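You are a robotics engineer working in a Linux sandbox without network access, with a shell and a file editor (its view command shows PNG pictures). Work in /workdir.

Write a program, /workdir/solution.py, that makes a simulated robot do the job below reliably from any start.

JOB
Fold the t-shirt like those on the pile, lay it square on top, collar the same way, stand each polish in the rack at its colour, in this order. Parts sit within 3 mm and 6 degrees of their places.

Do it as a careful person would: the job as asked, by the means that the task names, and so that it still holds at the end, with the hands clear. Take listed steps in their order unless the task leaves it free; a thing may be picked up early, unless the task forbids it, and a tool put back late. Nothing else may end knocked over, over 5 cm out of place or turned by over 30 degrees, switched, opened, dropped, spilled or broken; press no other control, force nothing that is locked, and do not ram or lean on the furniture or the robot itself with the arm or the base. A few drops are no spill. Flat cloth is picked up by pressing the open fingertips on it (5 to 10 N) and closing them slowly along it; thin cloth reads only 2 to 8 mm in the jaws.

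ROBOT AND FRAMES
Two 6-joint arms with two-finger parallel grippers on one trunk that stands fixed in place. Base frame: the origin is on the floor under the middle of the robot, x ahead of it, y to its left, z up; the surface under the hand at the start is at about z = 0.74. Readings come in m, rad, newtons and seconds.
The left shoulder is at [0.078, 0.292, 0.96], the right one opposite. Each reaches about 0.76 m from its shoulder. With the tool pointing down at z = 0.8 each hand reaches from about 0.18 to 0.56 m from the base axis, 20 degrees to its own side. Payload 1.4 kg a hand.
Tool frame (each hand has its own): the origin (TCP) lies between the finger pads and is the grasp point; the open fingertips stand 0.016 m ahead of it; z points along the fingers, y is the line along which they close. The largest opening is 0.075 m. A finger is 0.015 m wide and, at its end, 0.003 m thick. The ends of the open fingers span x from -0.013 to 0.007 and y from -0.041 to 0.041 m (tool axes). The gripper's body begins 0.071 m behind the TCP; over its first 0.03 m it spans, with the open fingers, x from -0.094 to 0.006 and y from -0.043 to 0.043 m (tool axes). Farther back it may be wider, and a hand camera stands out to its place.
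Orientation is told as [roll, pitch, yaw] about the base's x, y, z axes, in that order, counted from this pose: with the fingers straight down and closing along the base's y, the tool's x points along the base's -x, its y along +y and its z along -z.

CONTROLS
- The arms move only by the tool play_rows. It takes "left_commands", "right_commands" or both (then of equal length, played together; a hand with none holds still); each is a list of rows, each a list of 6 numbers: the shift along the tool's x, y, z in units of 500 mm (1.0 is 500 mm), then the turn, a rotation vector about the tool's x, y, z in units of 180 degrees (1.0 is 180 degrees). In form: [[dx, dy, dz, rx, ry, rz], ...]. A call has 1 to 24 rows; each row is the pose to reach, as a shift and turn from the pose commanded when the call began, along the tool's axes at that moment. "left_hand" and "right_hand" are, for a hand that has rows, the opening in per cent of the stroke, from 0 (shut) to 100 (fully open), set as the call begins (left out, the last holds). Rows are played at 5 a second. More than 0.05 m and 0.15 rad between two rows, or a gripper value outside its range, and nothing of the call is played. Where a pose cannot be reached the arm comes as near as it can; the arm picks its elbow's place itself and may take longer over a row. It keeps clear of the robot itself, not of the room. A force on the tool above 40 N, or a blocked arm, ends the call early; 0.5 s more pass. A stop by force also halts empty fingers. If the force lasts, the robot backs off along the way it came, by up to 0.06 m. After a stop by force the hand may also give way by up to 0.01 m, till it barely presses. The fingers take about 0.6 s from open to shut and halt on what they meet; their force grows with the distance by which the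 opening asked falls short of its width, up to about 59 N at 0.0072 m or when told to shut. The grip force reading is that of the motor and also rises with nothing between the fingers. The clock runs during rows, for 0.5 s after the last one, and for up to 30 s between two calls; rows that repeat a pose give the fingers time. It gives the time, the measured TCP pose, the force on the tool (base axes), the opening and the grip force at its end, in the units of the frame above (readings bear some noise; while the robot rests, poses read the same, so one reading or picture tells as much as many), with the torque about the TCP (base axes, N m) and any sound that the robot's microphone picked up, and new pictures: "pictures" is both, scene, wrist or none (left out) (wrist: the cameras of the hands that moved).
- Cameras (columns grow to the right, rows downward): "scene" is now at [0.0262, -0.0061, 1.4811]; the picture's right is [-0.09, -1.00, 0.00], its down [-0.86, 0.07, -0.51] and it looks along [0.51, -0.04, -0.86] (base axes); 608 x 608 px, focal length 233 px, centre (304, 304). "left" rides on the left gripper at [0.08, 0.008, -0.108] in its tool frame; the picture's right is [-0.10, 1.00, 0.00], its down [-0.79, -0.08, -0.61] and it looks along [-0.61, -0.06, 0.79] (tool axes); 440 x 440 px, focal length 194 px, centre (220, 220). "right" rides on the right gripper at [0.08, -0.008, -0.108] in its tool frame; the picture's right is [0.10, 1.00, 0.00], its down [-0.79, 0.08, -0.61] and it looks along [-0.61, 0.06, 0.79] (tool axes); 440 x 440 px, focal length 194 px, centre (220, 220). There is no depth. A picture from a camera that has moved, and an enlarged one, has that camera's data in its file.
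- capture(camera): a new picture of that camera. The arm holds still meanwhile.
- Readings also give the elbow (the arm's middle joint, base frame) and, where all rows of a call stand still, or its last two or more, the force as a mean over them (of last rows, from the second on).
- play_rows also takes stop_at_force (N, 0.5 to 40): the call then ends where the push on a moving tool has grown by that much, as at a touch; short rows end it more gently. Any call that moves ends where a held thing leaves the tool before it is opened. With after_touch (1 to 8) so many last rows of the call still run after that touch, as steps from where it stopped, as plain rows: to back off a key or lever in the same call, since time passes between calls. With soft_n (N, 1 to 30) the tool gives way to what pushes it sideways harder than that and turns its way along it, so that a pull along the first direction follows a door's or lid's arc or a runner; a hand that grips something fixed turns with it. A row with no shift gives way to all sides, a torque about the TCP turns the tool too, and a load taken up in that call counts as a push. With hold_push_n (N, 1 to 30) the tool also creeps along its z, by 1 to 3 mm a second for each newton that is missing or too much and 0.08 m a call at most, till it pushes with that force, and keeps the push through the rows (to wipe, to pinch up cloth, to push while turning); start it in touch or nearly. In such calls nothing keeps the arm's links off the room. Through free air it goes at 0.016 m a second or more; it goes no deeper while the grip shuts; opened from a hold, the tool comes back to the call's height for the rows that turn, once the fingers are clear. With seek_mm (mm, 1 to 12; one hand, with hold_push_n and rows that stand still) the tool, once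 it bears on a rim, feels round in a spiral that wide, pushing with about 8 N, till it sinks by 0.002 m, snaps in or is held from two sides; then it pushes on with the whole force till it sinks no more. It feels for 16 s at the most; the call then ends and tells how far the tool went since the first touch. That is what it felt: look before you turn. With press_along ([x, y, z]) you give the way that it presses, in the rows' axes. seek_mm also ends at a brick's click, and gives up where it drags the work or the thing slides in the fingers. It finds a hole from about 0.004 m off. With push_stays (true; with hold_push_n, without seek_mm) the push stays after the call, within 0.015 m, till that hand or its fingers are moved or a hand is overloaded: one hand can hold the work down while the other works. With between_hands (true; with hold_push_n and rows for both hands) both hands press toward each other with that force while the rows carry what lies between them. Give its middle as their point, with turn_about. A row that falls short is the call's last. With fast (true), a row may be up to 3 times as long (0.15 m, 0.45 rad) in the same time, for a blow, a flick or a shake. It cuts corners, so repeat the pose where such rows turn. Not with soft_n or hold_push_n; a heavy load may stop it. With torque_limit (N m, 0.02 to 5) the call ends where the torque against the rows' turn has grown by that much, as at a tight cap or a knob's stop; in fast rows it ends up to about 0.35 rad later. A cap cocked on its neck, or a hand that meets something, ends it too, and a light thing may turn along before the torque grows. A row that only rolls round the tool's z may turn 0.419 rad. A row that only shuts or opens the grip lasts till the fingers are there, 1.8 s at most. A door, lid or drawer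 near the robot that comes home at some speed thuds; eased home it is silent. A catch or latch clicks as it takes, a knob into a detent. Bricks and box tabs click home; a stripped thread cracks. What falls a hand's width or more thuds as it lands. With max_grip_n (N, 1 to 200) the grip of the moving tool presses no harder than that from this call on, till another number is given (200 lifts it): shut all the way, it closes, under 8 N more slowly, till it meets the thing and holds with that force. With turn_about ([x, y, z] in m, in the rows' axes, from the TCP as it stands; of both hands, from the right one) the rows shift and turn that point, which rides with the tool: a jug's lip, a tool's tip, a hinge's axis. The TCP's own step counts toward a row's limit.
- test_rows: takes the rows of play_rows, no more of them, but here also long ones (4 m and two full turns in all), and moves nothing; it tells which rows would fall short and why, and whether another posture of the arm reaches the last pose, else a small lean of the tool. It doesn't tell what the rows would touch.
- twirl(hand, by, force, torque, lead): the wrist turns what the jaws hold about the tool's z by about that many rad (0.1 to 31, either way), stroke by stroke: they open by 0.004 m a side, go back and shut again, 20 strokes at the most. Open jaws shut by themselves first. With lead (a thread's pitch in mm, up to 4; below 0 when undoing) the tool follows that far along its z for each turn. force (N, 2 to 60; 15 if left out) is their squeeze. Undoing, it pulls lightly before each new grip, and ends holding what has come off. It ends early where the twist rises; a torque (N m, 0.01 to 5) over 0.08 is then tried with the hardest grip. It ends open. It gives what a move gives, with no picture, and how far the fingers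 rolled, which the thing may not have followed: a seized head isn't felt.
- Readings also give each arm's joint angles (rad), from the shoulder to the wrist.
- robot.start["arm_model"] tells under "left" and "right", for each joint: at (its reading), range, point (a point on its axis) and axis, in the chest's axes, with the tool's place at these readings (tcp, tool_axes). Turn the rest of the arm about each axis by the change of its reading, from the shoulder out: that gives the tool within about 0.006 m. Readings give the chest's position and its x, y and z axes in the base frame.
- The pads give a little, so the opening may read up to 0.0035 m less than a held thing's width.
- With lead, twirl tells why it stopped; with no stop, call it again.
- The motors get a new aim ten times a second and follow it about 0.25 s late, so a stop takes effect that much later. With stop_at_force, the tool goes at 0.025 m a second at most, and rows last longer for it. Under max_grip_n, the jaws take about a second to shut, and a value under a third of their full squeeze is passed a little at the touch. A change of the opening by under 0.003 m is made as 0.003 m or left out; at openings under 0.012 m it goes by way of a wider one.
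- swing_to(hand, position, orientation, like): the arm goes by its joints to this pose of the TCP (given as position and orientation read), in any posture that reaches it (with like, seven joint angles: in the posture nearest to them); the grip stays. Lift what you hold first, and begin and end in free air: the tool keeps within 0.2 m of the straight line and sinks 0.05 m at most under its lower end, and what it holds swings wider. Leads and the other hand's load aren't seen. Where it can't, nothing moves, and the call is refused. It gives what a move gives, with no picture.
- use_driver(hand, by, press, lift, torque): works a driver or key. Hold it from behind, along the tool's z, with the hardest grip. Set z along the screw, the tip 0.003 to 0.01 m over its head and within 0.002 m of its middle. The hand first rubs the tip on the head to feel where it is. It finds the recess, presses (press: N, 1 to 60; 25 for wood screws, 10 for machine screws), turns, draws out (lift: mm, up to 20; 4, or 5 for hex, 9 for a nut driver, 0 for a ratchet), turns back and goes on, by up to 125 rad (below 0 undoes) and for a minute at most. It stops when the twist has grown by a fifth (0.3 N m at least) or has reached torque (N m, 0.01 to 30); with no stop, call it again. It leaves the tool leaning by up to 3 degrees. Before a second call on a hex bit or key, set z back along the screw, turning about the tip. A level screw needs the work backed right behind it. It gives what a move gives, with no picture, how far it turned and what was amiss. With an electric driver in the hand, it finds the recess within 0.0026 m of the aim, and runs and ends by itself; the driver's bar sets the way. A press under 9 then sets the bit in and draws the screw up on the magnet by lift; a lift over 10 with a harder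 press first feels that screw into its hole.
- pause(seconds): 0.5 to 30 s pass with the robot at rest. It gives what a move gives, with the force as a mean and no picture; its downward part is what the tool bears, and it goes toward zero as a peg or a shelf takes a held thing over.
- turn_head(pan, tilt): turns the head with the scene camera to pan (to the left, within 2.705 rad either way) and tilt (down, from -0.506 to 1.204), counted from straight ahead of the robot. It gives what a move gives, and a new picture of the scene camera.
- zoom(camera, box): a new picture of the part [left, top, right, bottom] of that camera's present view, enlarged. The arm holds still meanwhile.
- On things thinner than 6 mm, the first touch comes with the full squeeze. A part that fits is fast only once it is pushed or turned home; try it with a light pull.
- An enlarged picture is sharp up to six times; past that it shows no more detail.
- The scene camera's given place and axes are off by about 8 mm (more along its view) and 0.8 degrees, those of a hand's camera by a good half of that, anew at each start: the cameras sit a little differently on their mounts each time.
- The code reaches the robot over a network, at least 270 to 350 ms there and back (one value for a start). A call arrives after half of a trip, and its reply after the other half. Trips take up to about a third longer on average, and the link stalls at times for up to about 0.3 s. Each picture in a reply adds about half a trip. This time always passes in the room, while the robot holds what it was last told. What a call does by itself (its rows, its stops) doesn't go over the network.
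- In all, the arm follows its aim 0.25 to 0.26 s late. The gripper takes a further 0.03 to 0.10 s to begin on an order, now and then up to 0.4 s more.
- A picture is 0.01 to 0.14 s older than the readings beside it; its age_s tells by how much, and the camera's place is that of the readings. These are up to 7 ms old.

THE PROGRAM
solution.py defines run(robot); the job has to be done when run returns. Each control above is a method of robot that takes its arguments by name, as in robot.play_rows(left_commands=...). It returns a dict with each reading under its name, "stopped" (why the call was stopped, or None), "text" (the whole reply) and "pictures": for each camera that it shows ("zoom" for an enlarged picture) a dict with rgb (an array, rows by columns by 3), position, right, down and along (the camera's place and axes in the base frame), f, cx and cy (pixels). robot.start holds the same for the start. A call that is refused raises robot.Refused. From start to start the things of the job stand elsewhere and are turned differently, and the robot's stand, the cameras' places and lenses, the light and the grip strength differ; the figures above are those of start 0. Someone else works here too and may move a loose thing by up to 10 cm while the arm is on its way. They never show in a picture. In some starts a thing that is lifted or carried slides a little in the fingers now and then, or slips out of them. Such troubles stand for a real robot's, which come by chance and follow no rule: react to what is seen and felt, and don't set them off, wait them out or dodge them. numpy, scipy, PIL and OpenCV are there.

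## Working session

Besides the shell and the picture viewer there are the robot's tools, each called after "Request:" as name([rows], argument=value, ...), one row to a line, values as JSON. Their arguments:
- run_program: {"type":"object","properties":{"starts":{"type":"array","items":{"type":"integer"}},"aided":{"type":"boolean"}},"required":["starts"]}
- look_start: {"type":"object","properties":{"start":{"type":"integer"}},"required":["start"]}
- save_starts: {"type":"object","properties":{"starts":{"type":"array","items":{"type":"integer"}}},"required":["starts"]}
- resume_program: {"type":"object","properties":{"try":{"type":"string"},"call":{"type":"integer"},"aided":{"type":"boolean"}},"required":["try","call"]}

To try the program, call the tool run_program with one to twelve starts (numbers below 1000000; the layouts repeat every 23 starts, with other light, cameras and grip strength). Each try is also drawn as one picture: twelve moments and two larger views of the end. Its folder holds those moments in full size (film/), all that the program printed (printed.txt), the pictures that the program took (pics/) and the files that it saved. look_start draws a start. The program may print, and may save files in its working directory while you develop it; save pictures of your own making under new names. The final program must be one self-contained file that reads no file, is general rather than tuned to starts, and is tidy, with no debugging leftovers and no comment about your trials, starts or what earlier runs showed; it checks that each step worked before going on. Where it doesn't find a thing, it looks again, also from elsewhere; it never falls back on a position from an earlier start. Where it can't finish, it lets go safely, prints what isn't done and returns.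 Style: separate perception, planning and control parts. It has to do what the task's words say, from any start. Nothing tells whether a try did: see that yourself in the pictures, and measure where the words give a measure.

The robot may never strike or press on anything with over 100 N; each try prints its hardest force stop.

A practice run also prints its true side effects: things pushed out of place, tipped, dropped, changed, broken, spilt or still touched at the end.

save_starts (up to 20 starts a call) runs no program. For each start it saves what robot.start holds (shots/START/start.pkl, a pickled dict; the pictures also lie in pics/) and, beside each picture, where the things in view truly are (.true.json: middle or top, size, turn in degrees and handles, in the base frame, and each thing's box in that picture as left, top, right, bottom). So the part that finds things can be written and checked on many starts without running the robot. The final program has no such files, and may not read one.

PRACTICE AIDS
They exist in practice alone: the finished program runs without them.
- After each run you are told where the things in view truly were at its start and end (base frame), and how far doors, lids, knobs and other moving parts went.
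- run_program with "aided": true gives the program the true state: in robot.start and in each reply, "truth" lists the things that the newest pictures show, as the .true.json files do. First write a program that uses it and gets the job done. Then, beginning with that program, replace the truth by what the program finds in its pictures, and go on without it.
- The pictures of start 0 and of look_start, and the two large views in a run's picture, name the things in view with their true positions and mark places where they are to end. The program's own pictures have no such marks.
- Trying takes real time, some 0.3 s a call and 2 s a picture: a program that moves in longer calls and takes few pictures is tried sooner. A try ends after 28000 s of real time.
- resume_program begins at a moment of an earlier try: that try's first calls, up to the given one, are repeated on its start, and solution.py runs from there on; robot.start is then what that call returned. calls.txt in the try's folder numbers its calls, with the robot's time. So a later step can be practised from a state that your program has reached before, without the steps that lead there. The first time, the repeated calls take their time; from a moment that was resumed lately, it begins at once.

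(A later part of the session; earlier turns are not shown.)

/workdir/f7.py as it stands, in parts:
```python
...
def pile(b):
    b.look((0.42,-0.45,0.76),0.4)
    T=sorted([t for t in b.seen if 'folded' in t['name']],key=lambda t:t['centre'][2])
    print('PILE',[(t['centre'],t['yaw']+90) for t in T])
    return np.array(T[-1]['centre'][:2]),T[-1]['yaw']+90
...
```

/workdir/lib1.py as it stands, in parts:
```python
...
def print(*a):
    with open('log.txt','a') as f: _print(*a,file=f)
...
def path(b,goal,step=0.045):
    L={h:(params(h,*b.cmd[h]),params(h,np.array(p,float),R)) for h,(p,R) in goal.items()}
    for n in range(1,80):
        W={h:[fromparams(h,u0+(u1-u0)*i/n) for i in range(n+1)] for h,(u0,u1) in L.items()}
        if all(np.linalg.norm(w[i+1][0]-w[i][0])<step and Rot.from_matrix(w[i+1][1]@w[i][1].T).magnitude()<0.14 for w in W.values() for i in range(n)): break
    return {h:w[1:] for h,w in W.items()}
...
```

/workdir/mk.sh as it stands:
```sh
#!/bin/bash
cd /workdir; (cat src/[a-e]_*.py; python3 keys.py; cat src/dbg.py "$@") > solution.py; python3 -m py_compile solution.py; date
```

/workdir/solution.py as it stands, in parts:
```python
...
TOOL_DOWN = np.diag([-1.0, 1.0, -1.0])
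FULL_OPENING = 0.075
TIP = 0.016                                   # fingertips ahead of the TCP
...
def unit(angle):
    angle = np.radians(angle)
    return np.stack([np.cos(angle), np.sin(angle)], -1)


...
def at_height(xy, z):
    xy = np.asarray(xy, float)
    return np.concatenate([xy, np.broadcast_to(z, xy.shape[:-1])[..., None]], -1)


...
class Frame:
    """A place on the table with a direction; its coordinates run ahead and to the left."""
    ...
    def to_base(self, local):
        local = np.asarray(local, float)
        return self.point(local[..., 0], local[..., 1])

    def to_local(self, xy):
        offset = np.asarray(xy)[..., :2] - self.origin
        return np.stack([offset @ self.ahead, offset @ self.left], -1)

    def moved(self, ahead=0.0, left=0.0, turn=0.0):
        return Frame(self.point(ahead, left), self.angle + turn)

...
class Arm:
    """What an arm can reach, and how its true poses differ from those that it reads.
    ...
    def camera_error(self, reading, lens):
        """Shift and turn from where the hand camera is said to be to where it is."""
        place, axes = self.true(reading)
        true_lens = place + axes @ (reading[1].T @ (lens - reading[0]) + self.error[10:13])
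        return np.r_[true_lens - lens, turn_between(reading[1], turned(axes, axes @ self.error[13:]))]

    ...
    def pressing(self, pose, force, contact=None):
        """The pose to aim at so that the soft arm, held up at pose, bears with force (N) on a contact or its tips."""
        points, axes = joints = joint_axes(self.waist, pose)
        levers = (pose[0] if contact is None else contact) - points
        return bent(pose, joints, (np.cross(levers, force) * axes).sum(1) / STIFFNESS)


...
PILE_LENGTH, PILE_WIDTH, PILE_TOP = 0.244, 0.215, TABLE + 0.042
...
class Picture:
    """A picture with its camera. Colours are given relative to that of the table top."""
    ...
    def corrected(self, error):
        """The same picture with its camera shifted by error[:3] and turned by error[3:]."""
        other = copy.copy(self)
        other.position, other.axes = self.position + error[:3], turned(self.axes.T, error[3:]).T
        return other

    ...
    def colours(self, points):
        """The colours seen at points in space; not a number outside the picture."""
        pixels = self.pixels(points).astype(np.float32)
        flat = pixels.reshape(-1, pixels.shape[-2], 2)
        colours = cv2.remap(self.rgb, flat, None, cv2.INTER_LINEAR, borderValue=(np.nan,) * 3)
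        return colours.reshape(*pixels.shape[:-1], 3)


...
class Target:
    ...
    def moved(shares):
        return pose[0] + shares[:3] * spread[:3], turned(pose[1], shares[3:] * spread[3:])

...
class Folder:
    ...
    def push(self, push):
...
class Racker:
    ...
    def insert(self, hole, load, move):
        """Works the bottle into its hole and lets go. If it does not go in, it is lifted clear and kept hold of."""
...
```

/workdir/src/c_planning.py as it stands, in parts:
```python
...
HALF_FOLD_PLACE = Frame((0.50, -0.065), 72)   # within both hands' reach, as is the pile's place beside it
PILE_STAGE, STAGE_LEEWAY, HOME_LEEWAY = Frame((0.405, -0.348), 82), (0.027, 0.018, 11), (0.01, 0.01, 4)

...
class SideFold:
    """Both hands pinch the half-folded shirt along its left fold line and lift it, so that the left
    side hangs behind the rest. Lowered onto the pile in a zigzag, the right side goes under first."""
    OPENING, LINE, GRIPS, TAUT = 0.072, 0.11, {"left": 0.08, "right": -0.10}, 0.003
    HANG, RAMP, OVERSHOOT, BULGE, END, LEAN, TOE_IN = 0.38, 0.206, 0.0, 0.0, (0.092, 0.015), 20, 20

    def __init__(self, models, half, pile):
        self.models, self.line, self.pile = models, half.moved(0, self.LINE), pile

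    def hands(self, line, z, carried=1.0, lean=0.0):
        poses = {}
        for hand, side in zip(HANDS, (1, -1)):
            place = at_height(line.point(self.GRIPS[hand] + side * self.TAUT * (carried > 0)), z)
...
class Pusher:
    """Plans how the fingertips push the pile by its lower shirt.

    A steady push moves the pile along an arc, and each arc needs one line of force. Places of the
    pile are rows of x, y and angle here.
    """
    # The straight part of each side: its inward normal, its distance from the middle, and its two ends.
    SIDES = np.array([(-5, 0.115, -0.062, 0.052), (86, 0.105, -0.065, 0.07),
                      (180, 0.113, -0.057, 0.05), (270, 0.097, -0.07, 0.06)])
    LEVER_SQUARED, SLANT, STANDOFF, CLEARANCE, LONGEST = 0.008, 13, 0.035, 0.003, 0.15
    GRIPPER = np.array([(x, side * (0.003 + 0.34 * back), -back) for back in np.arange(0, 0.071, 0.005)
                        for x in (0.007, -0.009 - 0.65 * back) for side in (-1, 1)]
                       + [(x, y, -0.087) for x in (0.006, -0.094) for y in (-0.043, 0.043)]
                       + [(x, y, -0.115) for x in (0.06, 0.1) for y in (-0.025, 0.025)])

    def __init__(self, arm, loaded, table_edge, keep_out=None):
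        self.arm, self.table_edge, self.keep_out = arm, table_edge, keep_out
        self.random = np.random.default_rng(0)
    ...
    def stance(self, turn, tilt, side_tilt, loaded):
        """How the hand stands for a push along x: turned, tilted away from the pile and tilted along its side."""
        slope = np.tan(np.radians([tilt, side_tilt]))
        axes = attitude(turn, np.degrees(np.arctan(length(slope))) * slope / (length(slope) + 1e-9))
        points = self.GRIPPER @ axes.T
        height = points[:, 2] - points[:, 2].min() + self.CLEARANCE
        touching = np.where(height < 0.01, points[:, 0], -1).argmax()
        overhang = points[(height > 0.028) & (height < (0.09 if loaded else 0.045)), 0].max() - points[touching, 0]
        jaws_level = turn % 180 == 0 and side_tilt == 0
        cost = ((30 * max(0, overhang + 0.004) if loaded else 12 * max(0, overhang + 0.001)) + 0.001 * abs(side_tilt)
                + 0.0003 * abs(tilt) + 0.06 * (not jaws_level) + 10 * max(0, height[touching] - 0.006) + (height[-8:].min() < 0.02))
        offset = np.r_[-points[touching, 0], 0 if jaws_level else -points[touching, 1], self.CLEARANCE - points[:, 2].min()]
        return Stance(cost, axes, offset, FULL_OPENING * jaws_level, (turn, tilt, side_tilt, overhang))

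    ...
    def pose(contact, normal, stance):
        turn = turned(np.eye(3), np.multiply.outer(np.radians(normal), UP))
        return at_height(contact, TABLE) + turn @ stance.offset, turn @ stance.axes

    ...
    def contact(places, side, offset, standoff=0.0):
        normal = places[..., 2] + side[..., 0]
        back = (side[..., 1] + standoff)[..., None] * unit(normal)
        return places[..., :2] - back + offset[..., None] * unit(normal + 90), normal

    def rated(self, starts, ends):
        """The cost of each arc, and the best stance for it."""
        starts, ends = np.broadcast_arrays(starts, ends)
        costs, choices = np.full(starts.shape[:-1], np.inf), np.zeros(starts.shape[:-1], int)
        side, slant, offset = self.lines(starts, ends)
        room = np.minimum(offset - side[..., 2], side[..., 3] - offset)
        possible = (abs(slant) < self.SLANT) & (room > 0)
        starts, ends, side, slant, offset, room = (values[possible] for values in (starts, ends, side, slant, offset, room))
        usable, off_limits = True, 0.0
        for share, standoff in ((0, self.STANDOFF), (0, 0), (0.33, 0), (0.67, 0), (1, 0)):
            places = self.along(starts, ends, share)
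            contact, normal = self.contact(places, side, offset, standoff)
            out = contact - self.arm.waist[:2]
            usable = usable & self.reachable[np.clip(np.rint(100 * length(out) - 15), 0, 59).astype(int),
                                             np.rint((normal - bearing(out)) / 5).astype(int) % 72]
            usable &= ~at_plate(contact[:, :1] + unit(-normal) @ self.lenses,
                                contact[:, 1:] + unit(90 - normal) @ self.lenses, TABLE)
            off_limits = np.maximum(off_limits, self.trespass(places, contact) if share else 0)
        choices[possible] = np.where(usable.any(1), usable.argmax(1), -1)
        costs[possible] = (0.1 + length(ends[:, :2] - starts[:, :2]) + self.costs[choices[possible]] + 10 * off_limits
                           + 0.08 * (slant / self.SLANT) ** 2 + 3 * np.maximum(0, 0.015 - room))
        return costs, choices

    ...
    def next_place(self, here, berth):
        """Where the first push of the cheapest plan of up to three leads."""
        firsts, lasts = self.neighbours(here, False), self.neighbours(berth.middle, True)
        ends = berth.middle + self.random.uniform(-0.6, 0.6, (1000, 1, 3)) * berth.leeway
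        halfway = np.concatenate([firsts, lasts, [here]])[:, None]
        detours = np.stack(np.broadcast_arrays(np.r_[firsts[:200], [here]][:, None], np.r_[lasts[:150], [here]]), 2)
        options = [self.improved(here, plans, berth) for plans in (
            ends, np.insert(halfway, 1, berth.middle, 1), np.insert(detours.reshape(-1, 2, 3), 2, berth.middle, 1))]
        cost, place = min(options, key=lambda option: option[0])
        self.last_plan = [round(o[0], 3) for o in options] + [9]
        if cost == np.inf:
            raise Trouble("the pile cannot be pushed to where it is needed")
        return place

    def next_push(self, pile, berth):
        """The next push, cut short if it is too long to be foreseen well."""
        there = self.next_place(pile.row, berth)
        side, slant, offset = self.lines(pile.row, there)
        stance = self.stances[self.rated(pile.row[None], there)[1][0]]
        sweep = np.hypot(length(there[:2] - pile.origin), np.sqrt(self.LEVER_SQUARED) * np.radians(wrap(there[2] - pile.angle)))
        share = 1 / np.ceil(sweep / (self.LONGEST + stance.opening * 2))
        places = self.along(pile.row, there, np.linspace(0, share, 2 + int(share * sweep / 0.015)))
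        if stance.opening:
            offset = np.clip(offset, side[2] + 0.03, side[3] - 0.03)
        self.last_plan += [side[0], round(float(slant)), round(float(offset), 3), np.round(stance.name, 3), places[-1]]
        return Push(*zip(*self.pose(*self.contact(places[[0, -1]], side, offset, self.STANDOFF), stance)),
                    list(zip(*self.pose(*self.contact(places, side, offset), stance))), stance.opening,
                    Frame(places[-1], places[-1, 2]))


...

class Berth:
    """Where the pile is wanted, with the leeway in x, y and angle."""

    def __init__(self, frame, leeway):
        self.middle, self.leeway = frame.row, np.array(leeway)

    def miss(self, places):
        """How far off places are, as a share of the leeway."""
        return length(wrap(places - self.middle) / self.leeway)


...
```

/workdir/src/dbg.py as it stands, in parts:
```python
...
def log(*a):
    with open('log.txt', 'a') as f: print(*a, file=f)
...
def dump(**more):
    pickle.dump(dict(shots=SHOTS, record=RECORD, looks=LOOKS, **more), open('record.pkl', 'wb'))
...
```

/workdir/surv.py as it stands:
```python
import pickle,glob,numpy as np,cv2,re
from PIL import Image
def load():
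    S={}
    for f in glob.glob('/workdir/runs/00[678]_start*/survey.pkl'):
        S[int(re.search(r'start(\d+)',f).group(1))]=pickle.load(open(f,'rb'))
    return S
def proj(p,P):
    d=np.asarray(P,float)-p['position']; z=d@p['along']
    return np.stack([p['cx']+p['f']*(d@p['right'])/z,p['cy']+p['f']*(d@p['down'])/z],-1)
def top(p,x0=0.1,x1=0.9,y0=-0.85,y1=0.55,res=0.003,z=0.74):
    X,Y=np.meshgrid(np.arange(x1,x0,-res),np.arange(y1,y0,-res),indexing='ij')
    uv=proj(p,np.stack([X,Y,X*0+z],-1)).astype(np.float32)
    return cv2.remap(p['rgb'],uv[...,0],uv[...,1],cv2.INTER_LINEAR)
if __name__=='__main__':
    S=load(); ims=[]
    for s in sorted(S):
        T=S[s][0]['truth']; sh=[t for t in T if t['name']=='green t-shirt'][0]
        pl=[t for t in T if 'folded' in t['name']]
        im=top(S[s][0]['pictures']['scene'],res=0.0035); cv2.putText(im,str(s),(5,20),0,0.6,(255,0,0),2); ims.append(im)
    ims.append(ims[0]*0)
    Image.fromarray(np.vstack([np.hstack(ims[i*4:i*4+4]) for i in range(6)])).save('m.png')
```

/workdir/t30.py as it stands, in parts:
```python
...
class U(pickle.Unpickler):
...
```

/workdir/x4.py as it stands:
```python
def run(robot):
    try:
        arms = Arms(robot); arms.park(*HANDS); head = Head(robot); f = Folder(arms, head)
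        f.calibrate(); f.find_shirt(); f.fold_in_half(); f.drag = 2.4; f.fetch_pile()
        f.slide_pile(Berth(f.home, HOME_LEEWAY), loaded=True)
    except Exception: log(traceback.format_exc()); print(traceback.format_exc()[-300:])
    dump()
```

```bash
cd /workdir && ls runs/026_start9/film runs/026_start9/pics | grep png | tr '\n' ' '; python3 - <<'EOF'
import sys; sys.path.insert(0,'/workdir')
from t30 import U
from solution import *
out=[]
for s,idx in ((9,(0,1,2)),(0,(0,1)),(4,(0,))):
    rec=U(open(f'runs/026_start{s}/record.pkl','rb')).load()['record']
    L=[r for r in rec if r[0].startswith('find_pile') and r[3].get('pictures')]
    for i in idx:
        tag,told,errs,r=L[i]
        arm=Arm('right',errs['right']); axes=Rotation.from_euler('xyz',r['right_orientation']).as_matrix()@TOOL_DOWN
        rd=(np.array(r['right_position'])+TIP*axes[:,2],axes)
        pic=Picture(r['pictures']['right'],150.); pic=pic.corrected(arm.camera_error(rd,pic.position))
        sl=sorted([t for t in r['truth'] if t['name'].startswith('folded')],key=lambda t:t['centre'][2])
        low=Frame(sl[0]['centre'],sl[0]['yaw']+90)
        g=low.to_base(np.stack(np.mgrid[0.18:-0.18:500j,0.18:-0.18:500j],-1))
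        im=np.clip(np.nan_to_num(pic.colours(at_height(g,0.755)))*200,0,255).astype(np.uint8).copy()
        for a in np.arange(-0.15,0.151,0.05):
            for b in np.arange(-0.15,0.151,0.05): cv2.circle(im,(int(250-b/0.18*250),int(250-a/0.18*250)),2,(255,0,0),-1)
        c=low.to_local(pic.position); cv2.circle(im,(int(250-c[1]/0.18*250),int(250-c[0]/0.18*250)),5,(0,0,255),-1)
        out.append(im)
cv2.imwrite('m.png',np.vstack([np.hstack(out[:3]),np.hstack(out[3:])])[...,::-1])
EOF
```

```text
00_0s.png 01_17s.png 02_36s.png 03_57s.png 04_78s.png 05_100s.png 06_132s.png 07_157s.png 08_193s.png 09_231s.png 10_271s.png 11_308s.png 000_left.png 000_right.png 000_scene.png 002_scene.png 003_zoom.png 005_left.png 008_left.png 011_left.png 013_left.png 016_left.png 020_right.png 023_right.png 026_right.png 028_right.png 031_right.png 034_zoom.png 051_zoom.png 053_zoom.png 056_right.png 067_right.png 078_right.png 089_right.png 091_right.png 099_right.png 110_right.png 120_right.png 128_right.png 136_right.png 144_right.png 151_right.png 162_right.png 
```

View /workdir/m.png

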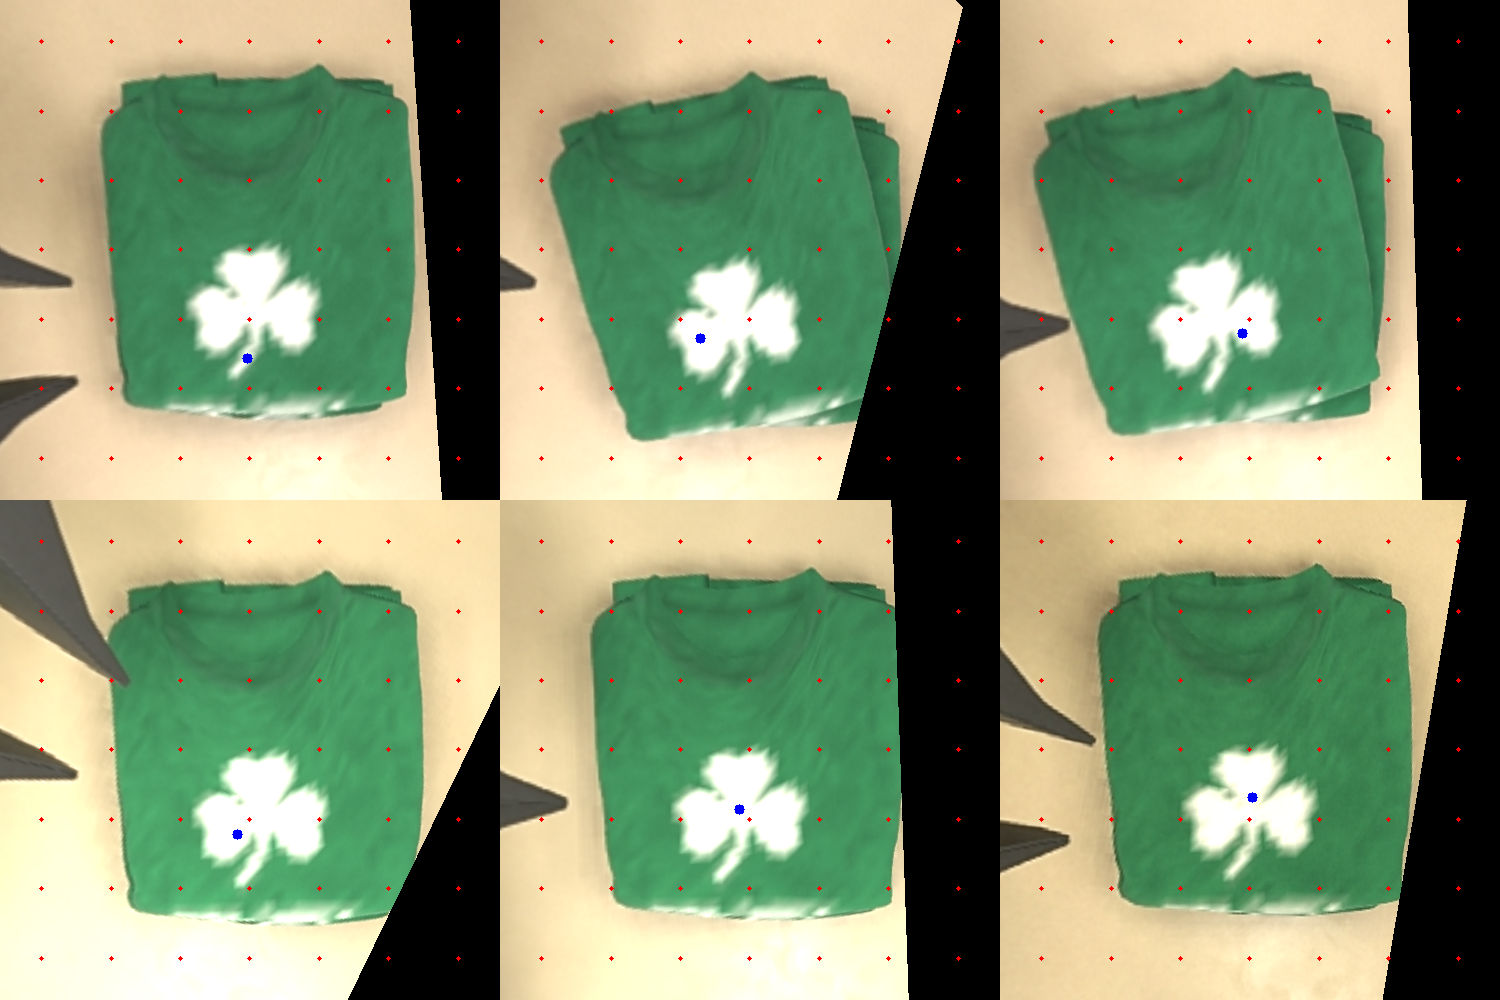

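```bash
cd /workdir && cp -r src src_030 && python3 - <<'EOF'
import re
p='src/c_planning.py'; s=open(p).read()
s=s.replace('''    SIDES = np.array([(-5, 0.115, -0.062, 0.052), (86, 0.105, -0.065, 0.07),
                      (180, 0.113, -0.057, 0.05), (270, 0.097, -0.07, 0.06)])
    LEVER_SQUARED, SLANT, STANDOFF, CLEARANCE, LONGEST = 0.008, 13, 0.035, 0.003, 0.15''','''    SIDES = np.array([(-3, 0.121, -0.062, 0.052), (87, 0.104, -0.055, 0.07),
                      (180, 0.114, -0.057, 0.05), (270, 0.098, -0.07, 0.06)])
    LEVER_SQUARED, SLANT, STANDOFF, CLEARANCE, LONGEST, DRAG = 0.008, 13, 0.033, 0.005, 0.15, 1.4''')
s=s.replace('''        touching = np.where(height < 0.01, points[:, 0], -1).argmax()''','''        touching = np.where(height < self.CLEARANCE + 0.004, points[:, 0], -1).argmax()''')
s=s.replace('''                + 0.0003 * abs(tilt) + 0.06 * (not jaws_level) + 10 * max(0, height[touching] - 0.006) + (height[-8:].min() < 0.02))''','''                + 0.0003 * abs(tilt) + 0.06 * (not jaws_level) + (height[-8:].min() < 0.02))''')
s=s.replace('''((0, self.STANDOFF), (0, 0), (0.33, 0), (0.67, 0), (1, 0)):''','''((0, self.STANDOFF), (0, 0), (0.33, 0), (0.67, 0), (1, 0), (1, self.STANDOFF / 2)):''')
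s=s.replace('''        return Stance(cost, axes, offset, FULL_OPENING * jaws_level, (turn, tilt, side_tilt, overhang))''','''        return Stance(cost, axes, offset, FULL_OPENING * jaws_level, (turn, tilt, side_tilt, overhang))''')
a=s.index("        self.last_plan += [side[0]"); b=s.index("class Berth")
s=s[:a]+'''        self.last_plan += [side[0], round(float(slant)), round(float(offset), 3), np.round(stance.name, 3), places[-1]]  #DBG
        poses, clear = (list(zip(*self.pose(*self.contact(places, side, offset, standoff), stance)))
                        for standoff in (0.0, self.STANDOFF))
        braced = self.arm.pressing(poses[0], at_height(self.DRAG * unit(pile.angle + side[0]), 0.0))
        return Push(poses, clear, stance.opening, (braced[0] - poses[0][0])[2], [Frame(place, place[2]) for place in places])


Stance = collections.namedtuple("Stance", "cost axes offset opening name")
Push = collections.namedtuple("Push", "poses clear opening lift outcomes")


'''+s[b:]
s=s.replace("        self.last_plan = [round(o[0], 3) for o in options] + [9]\n","        self.last_plan = [round(o[0], 3) for o in options] + [9]  #DBG\n")
s=s.replace("    HANG, RAMP, OVERSHOOT, BULGE, END, LEAN, TOE_IN = 0.38, 0.206, 0.0, 0.0, (0.092, 0.015), 20, 20","    HANG, RAMP, OVERSHOOT, BULGE, END, LEAN, TOE_IN, AHEAD = 0.38, 0.19, 0.0, 0.0, (0.09, 0.015), 20, 20, 0.008")
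s=s.replace("half.moved(0, self.LINE), pile\n","half.moved(0, self.LINE), pile.moved(self.AHEAD)\n")
open(p,'w').write(s)
EOF
cat > t34.py <<'EOF'
import sys,numpy as np,pickle,time,glob,json
import solution as S
from solution import *
import surv
np.set_printoptions(suppress=True,linewidth=200,precision=3)
sv=surv.load()
def piles():
    for i in range(23):
        tr=[t for r in sv[i] for t in r.get('truth',[]) if t['name'].startswith('folded')]
        t=max(tr,key=lambda t:t['centre'][2]); sh=[t for r in sv[i] for t in r.get('truth',[]) if t['name']=='green t-shirt'][0]
        yield i,Frame(t['centre'],t['yaw']+90),min(c[0] for c in sh['corners'])
rng=np.random.default_rng(0)
if __name__=='__main__':
  sel=list(map(int,sys.argv[1:]))
  for i,home,hem in piles():
    if sel and i not in sel: continue
    arm=Arm('right'); pile=home; out=f'{i} {home}'
    for loaded,berth in ((False,Berth(PILE_STAGE,STAGE_LEEWAY)),(True,Berth(home,HOME_LEEWAY))):
        P=Pusher(arm,loaded,hem-0.03,None if loaded else HALF_FOLD_PLACE.moved(-PILE_LENGTH/2-0.01)); out+=' ||'
        for k in range(8):
            if berth.miss(pile.row)<1: break
            try: push=P.next_push(pile,berth)
            except Trouble: out+=' FAIL'; break
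            pl=P.last_plan; out+=f' s{pl[4]:.0f}u{1000*pl[6]:.0f}{pl[7][:3].astype(int).tolist()}'.replace(', ','/')+f'{len(push.poses)}'
            e=push.outcomes[-1]; pile=e.moved(*rng.normal(size=3)*(0.004,0.004,2.5))
    print(out,flush=True)
EOF
sed -i 's/HOME_LEEWAY = Frame((0.405, -0.348), 82), (0.027, 0.018, 11), (0.01, 0.01, 4)/HOME_LEEWAY = Frame((0.405, -0.348), 82), (0.027, 0.018, 11), (0.018, 0.018, 8)/' src/c_planning.py; ./mk.sh x4.py; (python3 t34.py 0 1 2 3 4 5 6 7 8 9 10 > a.txt &  python3 t34.py 11 12 13 14 15 16 17 18 19 20 21 22 > b.txt; wait); cat a.txt b.txt
```

```text
0 F(0.4720,-0.5700,5.0) || s87u-38[180/-13/-44]8 s87u-37[180/-13/-28]8 s-3u-32[180/4/0]6 || s180u20[180/11/0]7 s270u41[90/30/-10]8 s270u20[90/30/0]8
1 F(0.4250,-0.5690,-12.0) || s87u-43[180/4/-28]8 s87u-47[180/4/-44]9 s-3u-32[180/4/0]6 || s180u20[180/11/0]8 s270u49[90/30/10]7 s270u30[180/11/0]7
2 F(0.4170,-0.5610,-3.0) || s87u-40[180/4/-36]7 s87u-41[180/4/-44]7 s-3u-32[180/4/0]7 || s180u20[180/11/0]10 s-3u22[180/11/0]4 s270u30[180/11/0]13
3 F(0.4400,-0.5970,-6.0) || s87u-40[180/0/-44]9 s87u-40[180/-6/-36]8 s-3u-32[180/4/0]8 || s180u20[180/11/0]10 s270u47[90/30/0]7 s270u30[180/11/0]8
4 F(0.4320,-0.6160,-15.0) || s87u-40[180/4/-44]9 s87u-33[180/-6/-44]10 s-3u-32[180/4/0]7 || s180u20[180/11/0]8 s-3u22[180/11/0]3 s270u39[90/30/10]9 s270u30[180/11/0]9
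5 F(0.4550,-0.5780,-29.0) || s87u-40[180/0/-44]11 s87u-36[180/-6/-36]7 s87u-25[180/-20/0]7 || s-3u22[180/11/0]6 s-3u22[180/11/0]2 s270u56[90/30/28]8 s270u45[180/11/10]9 s270u47[180/11/10]9
6 F(0.4000,-0.5620,-18.0) || s87u-50[180/4/-20]8 s87u-46[180/4/-36]8 s-3u-32[180/4/0]7 || s180u20[180/11/0]9 s-3u22[180/11/0]3 s270u55[90/30/0]11
7 F(0.4060,-0.5630,23.0) || s87u-39[180/-13/-36]9 s-3u-22[180/4/0]11 || s180u20[180/11/0]11 s270u28[180/11/-36]9
8 F(0.4370,-0.6200,2.0) || s87u-31[180/-13/-44]8 s87u-17[180/-13/-28]9 s-3u-32[180/4/0]9 || s180u20[180/11/0]9 s270u32[90/30/-10]8 s270u21[90/30/0]8
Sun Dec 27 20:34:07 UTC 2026Traceback (most recent call last):
  File "/workdir/t34.py", line 15, in <module>
    for i,home,hem in piles():
                      ~~~~~^^
  File "/workdir/t34.py", line 10, in piles
    t=max(tr,key=lambda t:t['centre'][2]); sh=[t for r in sv[i] for t in r.get('truth',[]) if t['name']=='green t-shirt'][0]
ValueError: max() iterable argument is empty
Traceback (most recent call last):
  File "/workdir/t34.py", line 15, in <module>
    for i,home,hem in piles():
                      ~~~~~^^
  File "/workdir/t34.py", line 10, in piles
    t=max(tr,key=lambda t:t['centre'][2]); sh=[t for r in sv[i] for t in r.get('truth',[]) if t['name']=='green t-shirt'][0]
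ValueError: max() iterable argument is empty
```

```bash
cd /workdir && python3 - <<'EOF'
import sys,glob,re,pickle
import numpy as np, surv
from t30 import U
sv=surv.load(); P={}
for i in range(23):
    tr=[t for r in sv[i] for t in r.get('truth',[]) if t['name'].startswith('folded')]
    sh=[t for r in sv[i] for t in r.get('truth',[]) if t['name']=='green t-shirt']
    hem=min(c[0] for c in sh[0]['corners']) if sh else 0.27
    if tr:
        t=max(tr,key=lambda t:t['centre'][2]); P[i]=(t['centre'][0],t['centre'][1],t['yaw']+90,hem)
    else:
        for f in sorted(glob.glob(f'runs/02[2-6]_start{i}/log.txt')):
            m=re.search(r'SEARCH F\(([-\d.]+),([-\d.]+),([-\d.]+)\)',open(f).read())
            if m: P[i]=(*map(float,m.groups()),hem); break
        else: print('missing',i)
pickle.dump(P,open('piles.pkl','wb')); print(P)
EOF
python3 - <<'EOF'
s=open('/workdir/t34.py').read()
a=s.index('import surv'); b=s.index('rng=')
s=s[:a]+'''np.set_printoptions(suppress=True,linewidth=200,precision=3)
def piles():
    for i,p in pickle.load(open('piles.pkl','rb')).items(): yield i,Frame(p,p[2]),p[3]
'''+s[b:]
open('/workdir/t34.py','w').write(s)
EOF
(python3 t34.py 9 10 11 12 13 14 15 > a.txt &  python3 t34.py 16 17 18 19 20 21 22 > b.txt; wait); cat a.txt b.txt
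```

```text
{0: (0.472, -0.57, 5.0, 0.264), 1: (0.425, -0.569, -12.0, 0.214), 2: (0.417, -0.561, -3.0, 0.264), 3: (0.44, -0.597, -6.0, 0.264), 4: (0.432, -0.616, -15.0, 0.214), 5: (0.455, -0.578, -29.0, 0.214), 6: (0.4, -0.562, -18.0, 0.214), 7: (0.406, -0.563, 23.0, 0.214), 8: (0.437, -0.62, 2.0, 0.264), 9: (0.5239, -0.5792, -18.9, 0.264), 10: (0.446, -0.491, 8.0, 0.264), 11: (0.482, -0.574, 31.0, 0.214), 12: (0.402, -0.561, 2.0, 0.214), 13: (0.434, -0.488, 4.0, 0.264), 14: (0.5078, -0.5614, -9.4, 0.264), 15: (0.41, -0.541, -13.0, 0.214), 16: (0.393, -0.53, -12.0, 0.214), 17: (0.48, -0.57, 2.0, 0.264), 18: (0.418, -0.542, 4.0, 0.214), 19: (0.445, -0.546, 10.0, 0.264), 20: (0.397, -0.537, 4.0, 0.214), 21: (0.352, -0.504, -1.0, 0.214), 22: (0.444, -0.556, -4.0, 0.214)}
9 F(0.5239,-0.5792,-18.9) || s87u-45[180/-6/-44]8 s87u-43[180/-20/-36]9 s87u-39[180/-20/-36]9 || s-3u22[180/11/0]8 s270u29[90/30/28]9 s270u22[180/11/20]9 s270u19[180/11/10]9
10 F(0.4460,-0.4910,8.0) || s87u-53[180/0/-28]7 s180u-27[180/0/0]8 s-3u-28[180/4/0]11 || s180u20[180/11/0]7 s270u57[90/30/-10]9
11 F(0.4820,-0.5740,31.0) || s-3u38[-90/23/0]7 s87u54[180/0/-44]4 s87u-48[180/-13/-44]10 s87u-51[180/-20/-36]11 || s180u20[180/11/0]8 s270u33[90/30/-10]8 s270u32[90/30/0]8
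12 F(0.4020,-0.5610,2.0) || s87u-40[180/4/-36]7 s87u-40[180/4/-36]7 s-3u-32[180/4/0]9 || s180u20[180/11/0]10 s270u49[90/30/-10]11
13 F(0.4340,-0.4880,4.0) || s87u-55[180/4/-28]11 s-3u-32[180/4/0]4 || s180u20[180/11/0]11 s-3u22[180/11/0]6 s270u30[180/11/0]6
14 F(0.5078,-0.5614,-9.4) || s87u-38[180/0/-44]11 s87u-30[180/-20/-36]11 || s-3u22[180/11/0]5 s270u45[90/30/0]8 s270u30[180/11/0]15
15 F(0.4100,-0.5410,-13.0) || s87u-53[180/4/-20]8 s87u-45[180/4/-44]8 s-3u-32[180/4/0]7 || s180u20[180/11/0]8 s270u60[90/30/0]11
16 F(0.3930,-0.5300,-12.0) || s87u-55[180/4/-20]7 s180u-27[180/0/0]7 s-3u-32[180/4/0]13 || s180u20[180/11/0]9 s270u56[90/30/0]10
17 F(0.4800,-0.5700,2.0) || s87u-40[180/-6/-44]9 s87u-33[180/-13/-28]9 s-3u-32[180/4/0]5 || s180u20[180/11/0]7 s270u35[90/30/-10]8 s270u31[90/30/0]8
18 F(0.4180,-0.5420,4.0) || s87u-41[180/4/-36]7 s87u-40[180/0/-36]7 s-3u-32[180/4/0]7 || s180u20[180/11/0]11 s270u49[90/30/0]10
19 F(0.4450,-0.5460,10.0) || s87u-40[180/0/-44]7 s87u-29[180/0/-44]7 s-3u-32[180/4/0]6 || s180u20[180/11/0]8 s270u47[90/30/0]11
20 F(0.3970,-0.5370,4.0) || s87u-40[180/4/-28]11 s-3u-32[180/4/0]8 || s180u20[180/11/0]10 s270u32[180/11/-10]9
21 F(0.3520,-0.5040,-1.0) || s87u-25[180/0/0]8 s-3u-32[180/4/0]10 || s180u20[180/4/0]12 s270u30[180/11/0]5
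22 F(0.4440,-0.5560,-4.0) || s87u-41[180/4/-36]8 s87u-40[180/-6/-44]8 s-3u-32[180/4/0]6 || s180u20[180/11/0]8 s270u41[90/30/-10]7 s270u30[180/11/0]7
```

```bash
cd /workdir && for s in 1 4 7 11 12 13 14 15 5; do echo "== $s $(grep '^V' runs/023_start$s/log.txt)"; grep -E 'gather:91[78]|fold_onto_pile:99[013]|fold_in_half' runs/023_start$s/log.txt | awk '{for(i=1;i<=NF;i++) if($i=="gap") printf "%s%s %s/%s  ", substr($2,length($2)-2), substr($3,1,1), $(i+1), $(i+2)} END {print ""}'; done; for s in 0 1 4 5 7 9 11 21; do grep -E 'gather|fold_in_half' runs/026_start$s/log.txt | awk '{for(i=1;i<=NF;i++) if($i=="gap") printf "%s %s/%s  ", substr($3,1,1), $(i+1), $(i+2)} END {print ""}'; grep -E '^HALF|^CAL' runs/026_start$s/log.txt | cut -c1-70; done
```

```text
== 1 V 1 {'RAMP': 0.19} 6 True
917l 6.5/5  917r 4.3/10  918l 2.9/56  918r 3.6/56  928l 2.9/56  928r 3.6/56  928l 2.9/56  928r 3.2/56  929l 2.9/56  929r 3.2/56  930l 2.9/56  930r 3.2/56  917l 10.1/8  917r 10.4/7  918l 7.6/41  918r 7.2/34  990l 7.6/40  990r 6.8/33  991l 7.6/41  991r 6.8/33  993l 7.2/39  993r 6.8/34  
== 4 V 3 {'OVERSHOOT': 0.02} 8 True
917l 2.4/9  917r 7.3/4  918l 1.8/58  918r 3.8/52  928l 1.8/57  928r 3.5/52  928l 1.8/58  928r 3.5/52  929l 1.8/58  929r 3.5/51  930l 1.8/58  930r 3.5/51  917l 7.0/6  917r 6.3/5  918l 4.6/58  918r 4.2/58  990l 4.6/58  990r 4.2/58  990l 4.6/58  990r 4.2/58  991l 4.6/58  991r 4.2/58  993l 4.6/57  993r 4.2/58  
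== 7 V 5 {'BULGE': -0.015} 11 True
917l 4.7/8  917r 4.2/8  918l 3.6/50  918r 3.4/50  928l 3.6/50  928r 3.4/50  928l 3.6/50  928r 3.4/50  929l 3.6/50  929r 3.4/50  930l 3.6/50  930r 3.4/50  917l 11.2/6  917r 13.5/5  918l 7.5/37  918r 7.8/23  990l 7.3/35  990r 7.3/19  991l 7.3/35  991r 7.3/19  993l 7.0/34  993r 7.3/20  
== 11 V 7 {'OVERSHOOT': 0.02, 'BULGE': 0.02, 'LEAN': 35} 6 True
917l 4.7/11  917r 4.2/10  918l 3.4/58  918r 3.4/58  928l 3.4/58  928r 3.1/58  928l 3.4/58  928r 3.1/58  929l 3.4/58  929r 3.1/58  930l 3.4/58  930r 3.1/58  917l 8.1/10  917r 11.2/4  918l 8.1/9  918r 6.8/36  990l 7.5/7  990r 6.5/36  990l 7.5/7  990r 6.5/35  991l 7.5/8  991r 6.5/35  993l 7.5/7  993r 6.5/35  
== 12 V 8 {'OPENING': 0.06} 11 False
918l 3.2/51  918r 4.0/19  928l 3.2/51  928r 3.8/18  928l 3.2/52  928r 3.8/18  929l 3.2/51  929r 3.8/18  930l 3.2/51  930r 3.8/18  918l 4.2/15  918r 6.9/29  918l 3.4/51  918l 3.4/51  990l 3.2/51  990r 6.7/28  990l 3.2/51  990r 6.7/28  991l 3.2/51  991r 6.7/28  993l 3.2/51  993r 6.5/28  
== 13 V 9 {'TOE_IN': 10, 'RAMP': 0.19, 'OVERSHOOT': 0.02} 8 True
917l 4.4/10  917r 6.6/5  918l 2.9/58  918r 3.6/58  928l 2.7/58  928r 3.6/58  928l 2.7/58  928r 3.6/58  929l 2.7/58  929r 3.6/58  930l 2.7/58  930r 3.4/58  917l 8.8/5  917r 12.8/5  918l 5.3/43  918r 7.7/24  990l 5.1/42  990r 7.5/22  991l 5.3/42  991r 7.5/22  
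== 14 V 10 {'TAUT': 0.008} 6 False
918l 0.0/44  918r 3.4/23  928l 0.0/44  928r 3.4/23  928l 0.0/44  928r 3.4/23  929l 0.0/44  929r 3.4/23  930l 0.0/44  930r 3.4/22  918l 0.0/45  918r 8.0/57  918l 0.0/38  918l 0.0/42  
== 15 V 11 {'TAUT': -0.003, 'END': (0.08, 0.015)} 11 True
917l 6.7/6  917r 4.5/9  918l 6.7/6  918r 3.5/59  928l 2.9/58  928r 3.5/59  928l 2.9/57  928r 3.5/59  929l 2.9/57  929r 3.5/58  930l 2.9/58  930r 3.5/59  917l 7.7/8  917r 12.2/6  918l 7.7/8  918r 7.0/29  990l 4.8/59  990r 6.7/27  991l 4.8/59  991r 6.7/28  993l 4.8/59  993r 6.4/26  
== 5 V 4 {'BULGE': 0.02} 6 False
918l 4.3/15  918r 3.7/50  928l 4.0/13  928r 3.4/50  928l 4.0/13  928r 3.4/50  929l 4.0/13  929r 3.4/50  930l 4.0/13  930r 3.4/50  918l 3.4/50  918r 8.1/34  918l 3.7/50  918l 3.7/50  990l 3.7/50  990r 8.1/33  990l 3.7/50  990r 8.1/33  991l 3.7/50  991r 8.1/33  993l 3.7/50  993r 7.7/33  
l 49.9/0  r 49.9/0  l 9.6/4  r 5.3/7  l 3.4/27  r 5.3/8  l 3.1/25  r 3.4/59  l 3.1/25  r 3.4/59  l 3.1/25  r 3.4/59  l 3.1/26  r 3.4/59  
CAL left 0.7268152408339325 [ 0.  -0.1 -0.3 -4.7 -1.6 -0.8] [-18.   9.
CAL right 0.8133524766690596 [-0.4 -0.2 -0.1  2.4  0.6 -2.5] [ 6.  2. 
HALF F(0.5036,-0.0677,71.9) 0.9971567392349243 0.2574968811977564
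l 50.0/0  r 50.0/0  l 4.0/9  r 4.3/10  l 2.9/56  r 3.2/56  l 2.9/56  r 3.2/56  l 2.9/56  r 3.2/56  l 2.9/56  r 3.2/56  l 2.9/56  r 3.2/56  
CAL left 0.8505665722379604 [-0.1 -0.5 -0.3 -1.9  1.9  4.1] [-12.  -3.
CAL right 0.8794835007173601 [-0.1  0.   0.1  0.1  0.6  1.3] [ 1. -2. 
HALF F(0.5105,-0.0674,70.0) 0.9886124730110168 0.2557198177086068
l 50.0/0  r 50.0/0  l 5.3/6  r 8.0/4  l 3.2/58  r 3.2/40  l 3.2/58  r 3.2/40  l 3.2/58  r 3.2/40  l 3.2/58  r 3.2/41  l 3.2/58  r 3.2/40  
CAL left 0.773409578270193 [ 0.3 -0.2 -0.   0.7 -0.5 -1.5] [-2.  5. -9
CAL right 0.813141683778234 [-0.1 -0.1 -0.1 -1.1  1.2  0.5] [-3. -4.  
HALF F(0.5037,-0.0647,73.9) 0.9567784667015076 0.25347938211671334
l 49.9/0  r 49.9/0  l 4.3/9  r 7.7/5  l 3.4/50  r 3.4/40  l 3.4/49  r 3.4/40  l 3.4/50  r 3.4/38  l 3.4/50  r 3.4/39  l 3.4/51  r 3.4/39  
CAL left 0.7776233495482975 [ 0.6  0.3  0.2  2.7 -2.5 -3.5] [11. 11. -
CAL right 0.7422157856625634 [ 0.2  0.1  0.1  1.6 -0.4 -1.4] [ 6. -1. 
HALF F(0.5031,-0.0684,73.5) 0.9970279335975647 0.24938971237057905
l 49.9/0  r 49.9/0  l 4.2/7  r 4.4/10  l 3.1/50  r 3.4/50  l 3.1/50  r 3.1/50  l 3.1/50  r 3.1/50  l 3.1/50  r 3.1/50  l 3.1/50  r 3.1/50  
CAL left 0.758493353028065 [ 0.2 -0.1 -0.1 -0.3 -1.2  3. ] [-5.  6. -2
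CAL right 0.8148984198645598 [-0.1 -0.1  0.1 -0.9  0.3  5.4] [-6. -3. 
HALF F(0.5051,-0.0590,72.6) 0.9781145453453064 0.24278414859699426
l 50.1/0  r 50.1/0  l 7.2/4  r 4.6/10  l 3.2/47  r 3.6/55  l 3.0/47  r 3.5/56  l 3.0/47  r 3.5/56  l 3.0/47  r 3.5/54  l 3.0/47  r 3.5/55  
CAL left 0.7659269863994274 [-0.6 -0.3 -0.  -0.3  0.3 -1.1] [ 2.  4. -
CAL right 0.7770083102493075 [ 0.2 -0.1 -0.1 -0.8 -0.8  1.4] [-7. -1. 
HALF F(0.5035,-0.0606,72.2) 0.9967402815818787 0.2469338575919185
l 49.9/0  r 49.9/0  l 4.4/10  r 4.4/10  l 3.4/58  r 3.6/58  l 3.4/58  r 3.4/58  l 3.4/57  r 3.4/58  l 3.4/58  r 3.4/58  l 3.4/58  r 3.4/58  
CAL left 0.8393124065769806 [ 0.2 -0.2  0.1  0.5 -0.7 -0.4] [-2.  4. -
CAL right 0.8149190710767066 [-0.5  0.   0.3  3.5  0.8  1.7] [15. -2. 
HALF F(0.5081,-0.0614,71.1) 0.999295711517334 0.25024710566085695
l 50.2/0  r 50.2/0  l 7.6/6  r 6.9/5  l 7.6/6  r 3.3/55  l 3.0/48  r 3.0/55  l 3.0/48  r 3.0/55  l 3.0/47  r 3.0/54  l 3.0/48  r 3.0/54  
CAL left 0.716927453769559 [-0.2  0.1  0.   1.9  2.  -2.2] [-0.  3.  0
CAL right 0.8816083395383469 [ 0.1  0.   0.2  4.   0.1 -5.8] [18.  3. 
HALF F(0.5133,-0.0681,68.7) 0.9331190586090088 0.2441232834271587
```

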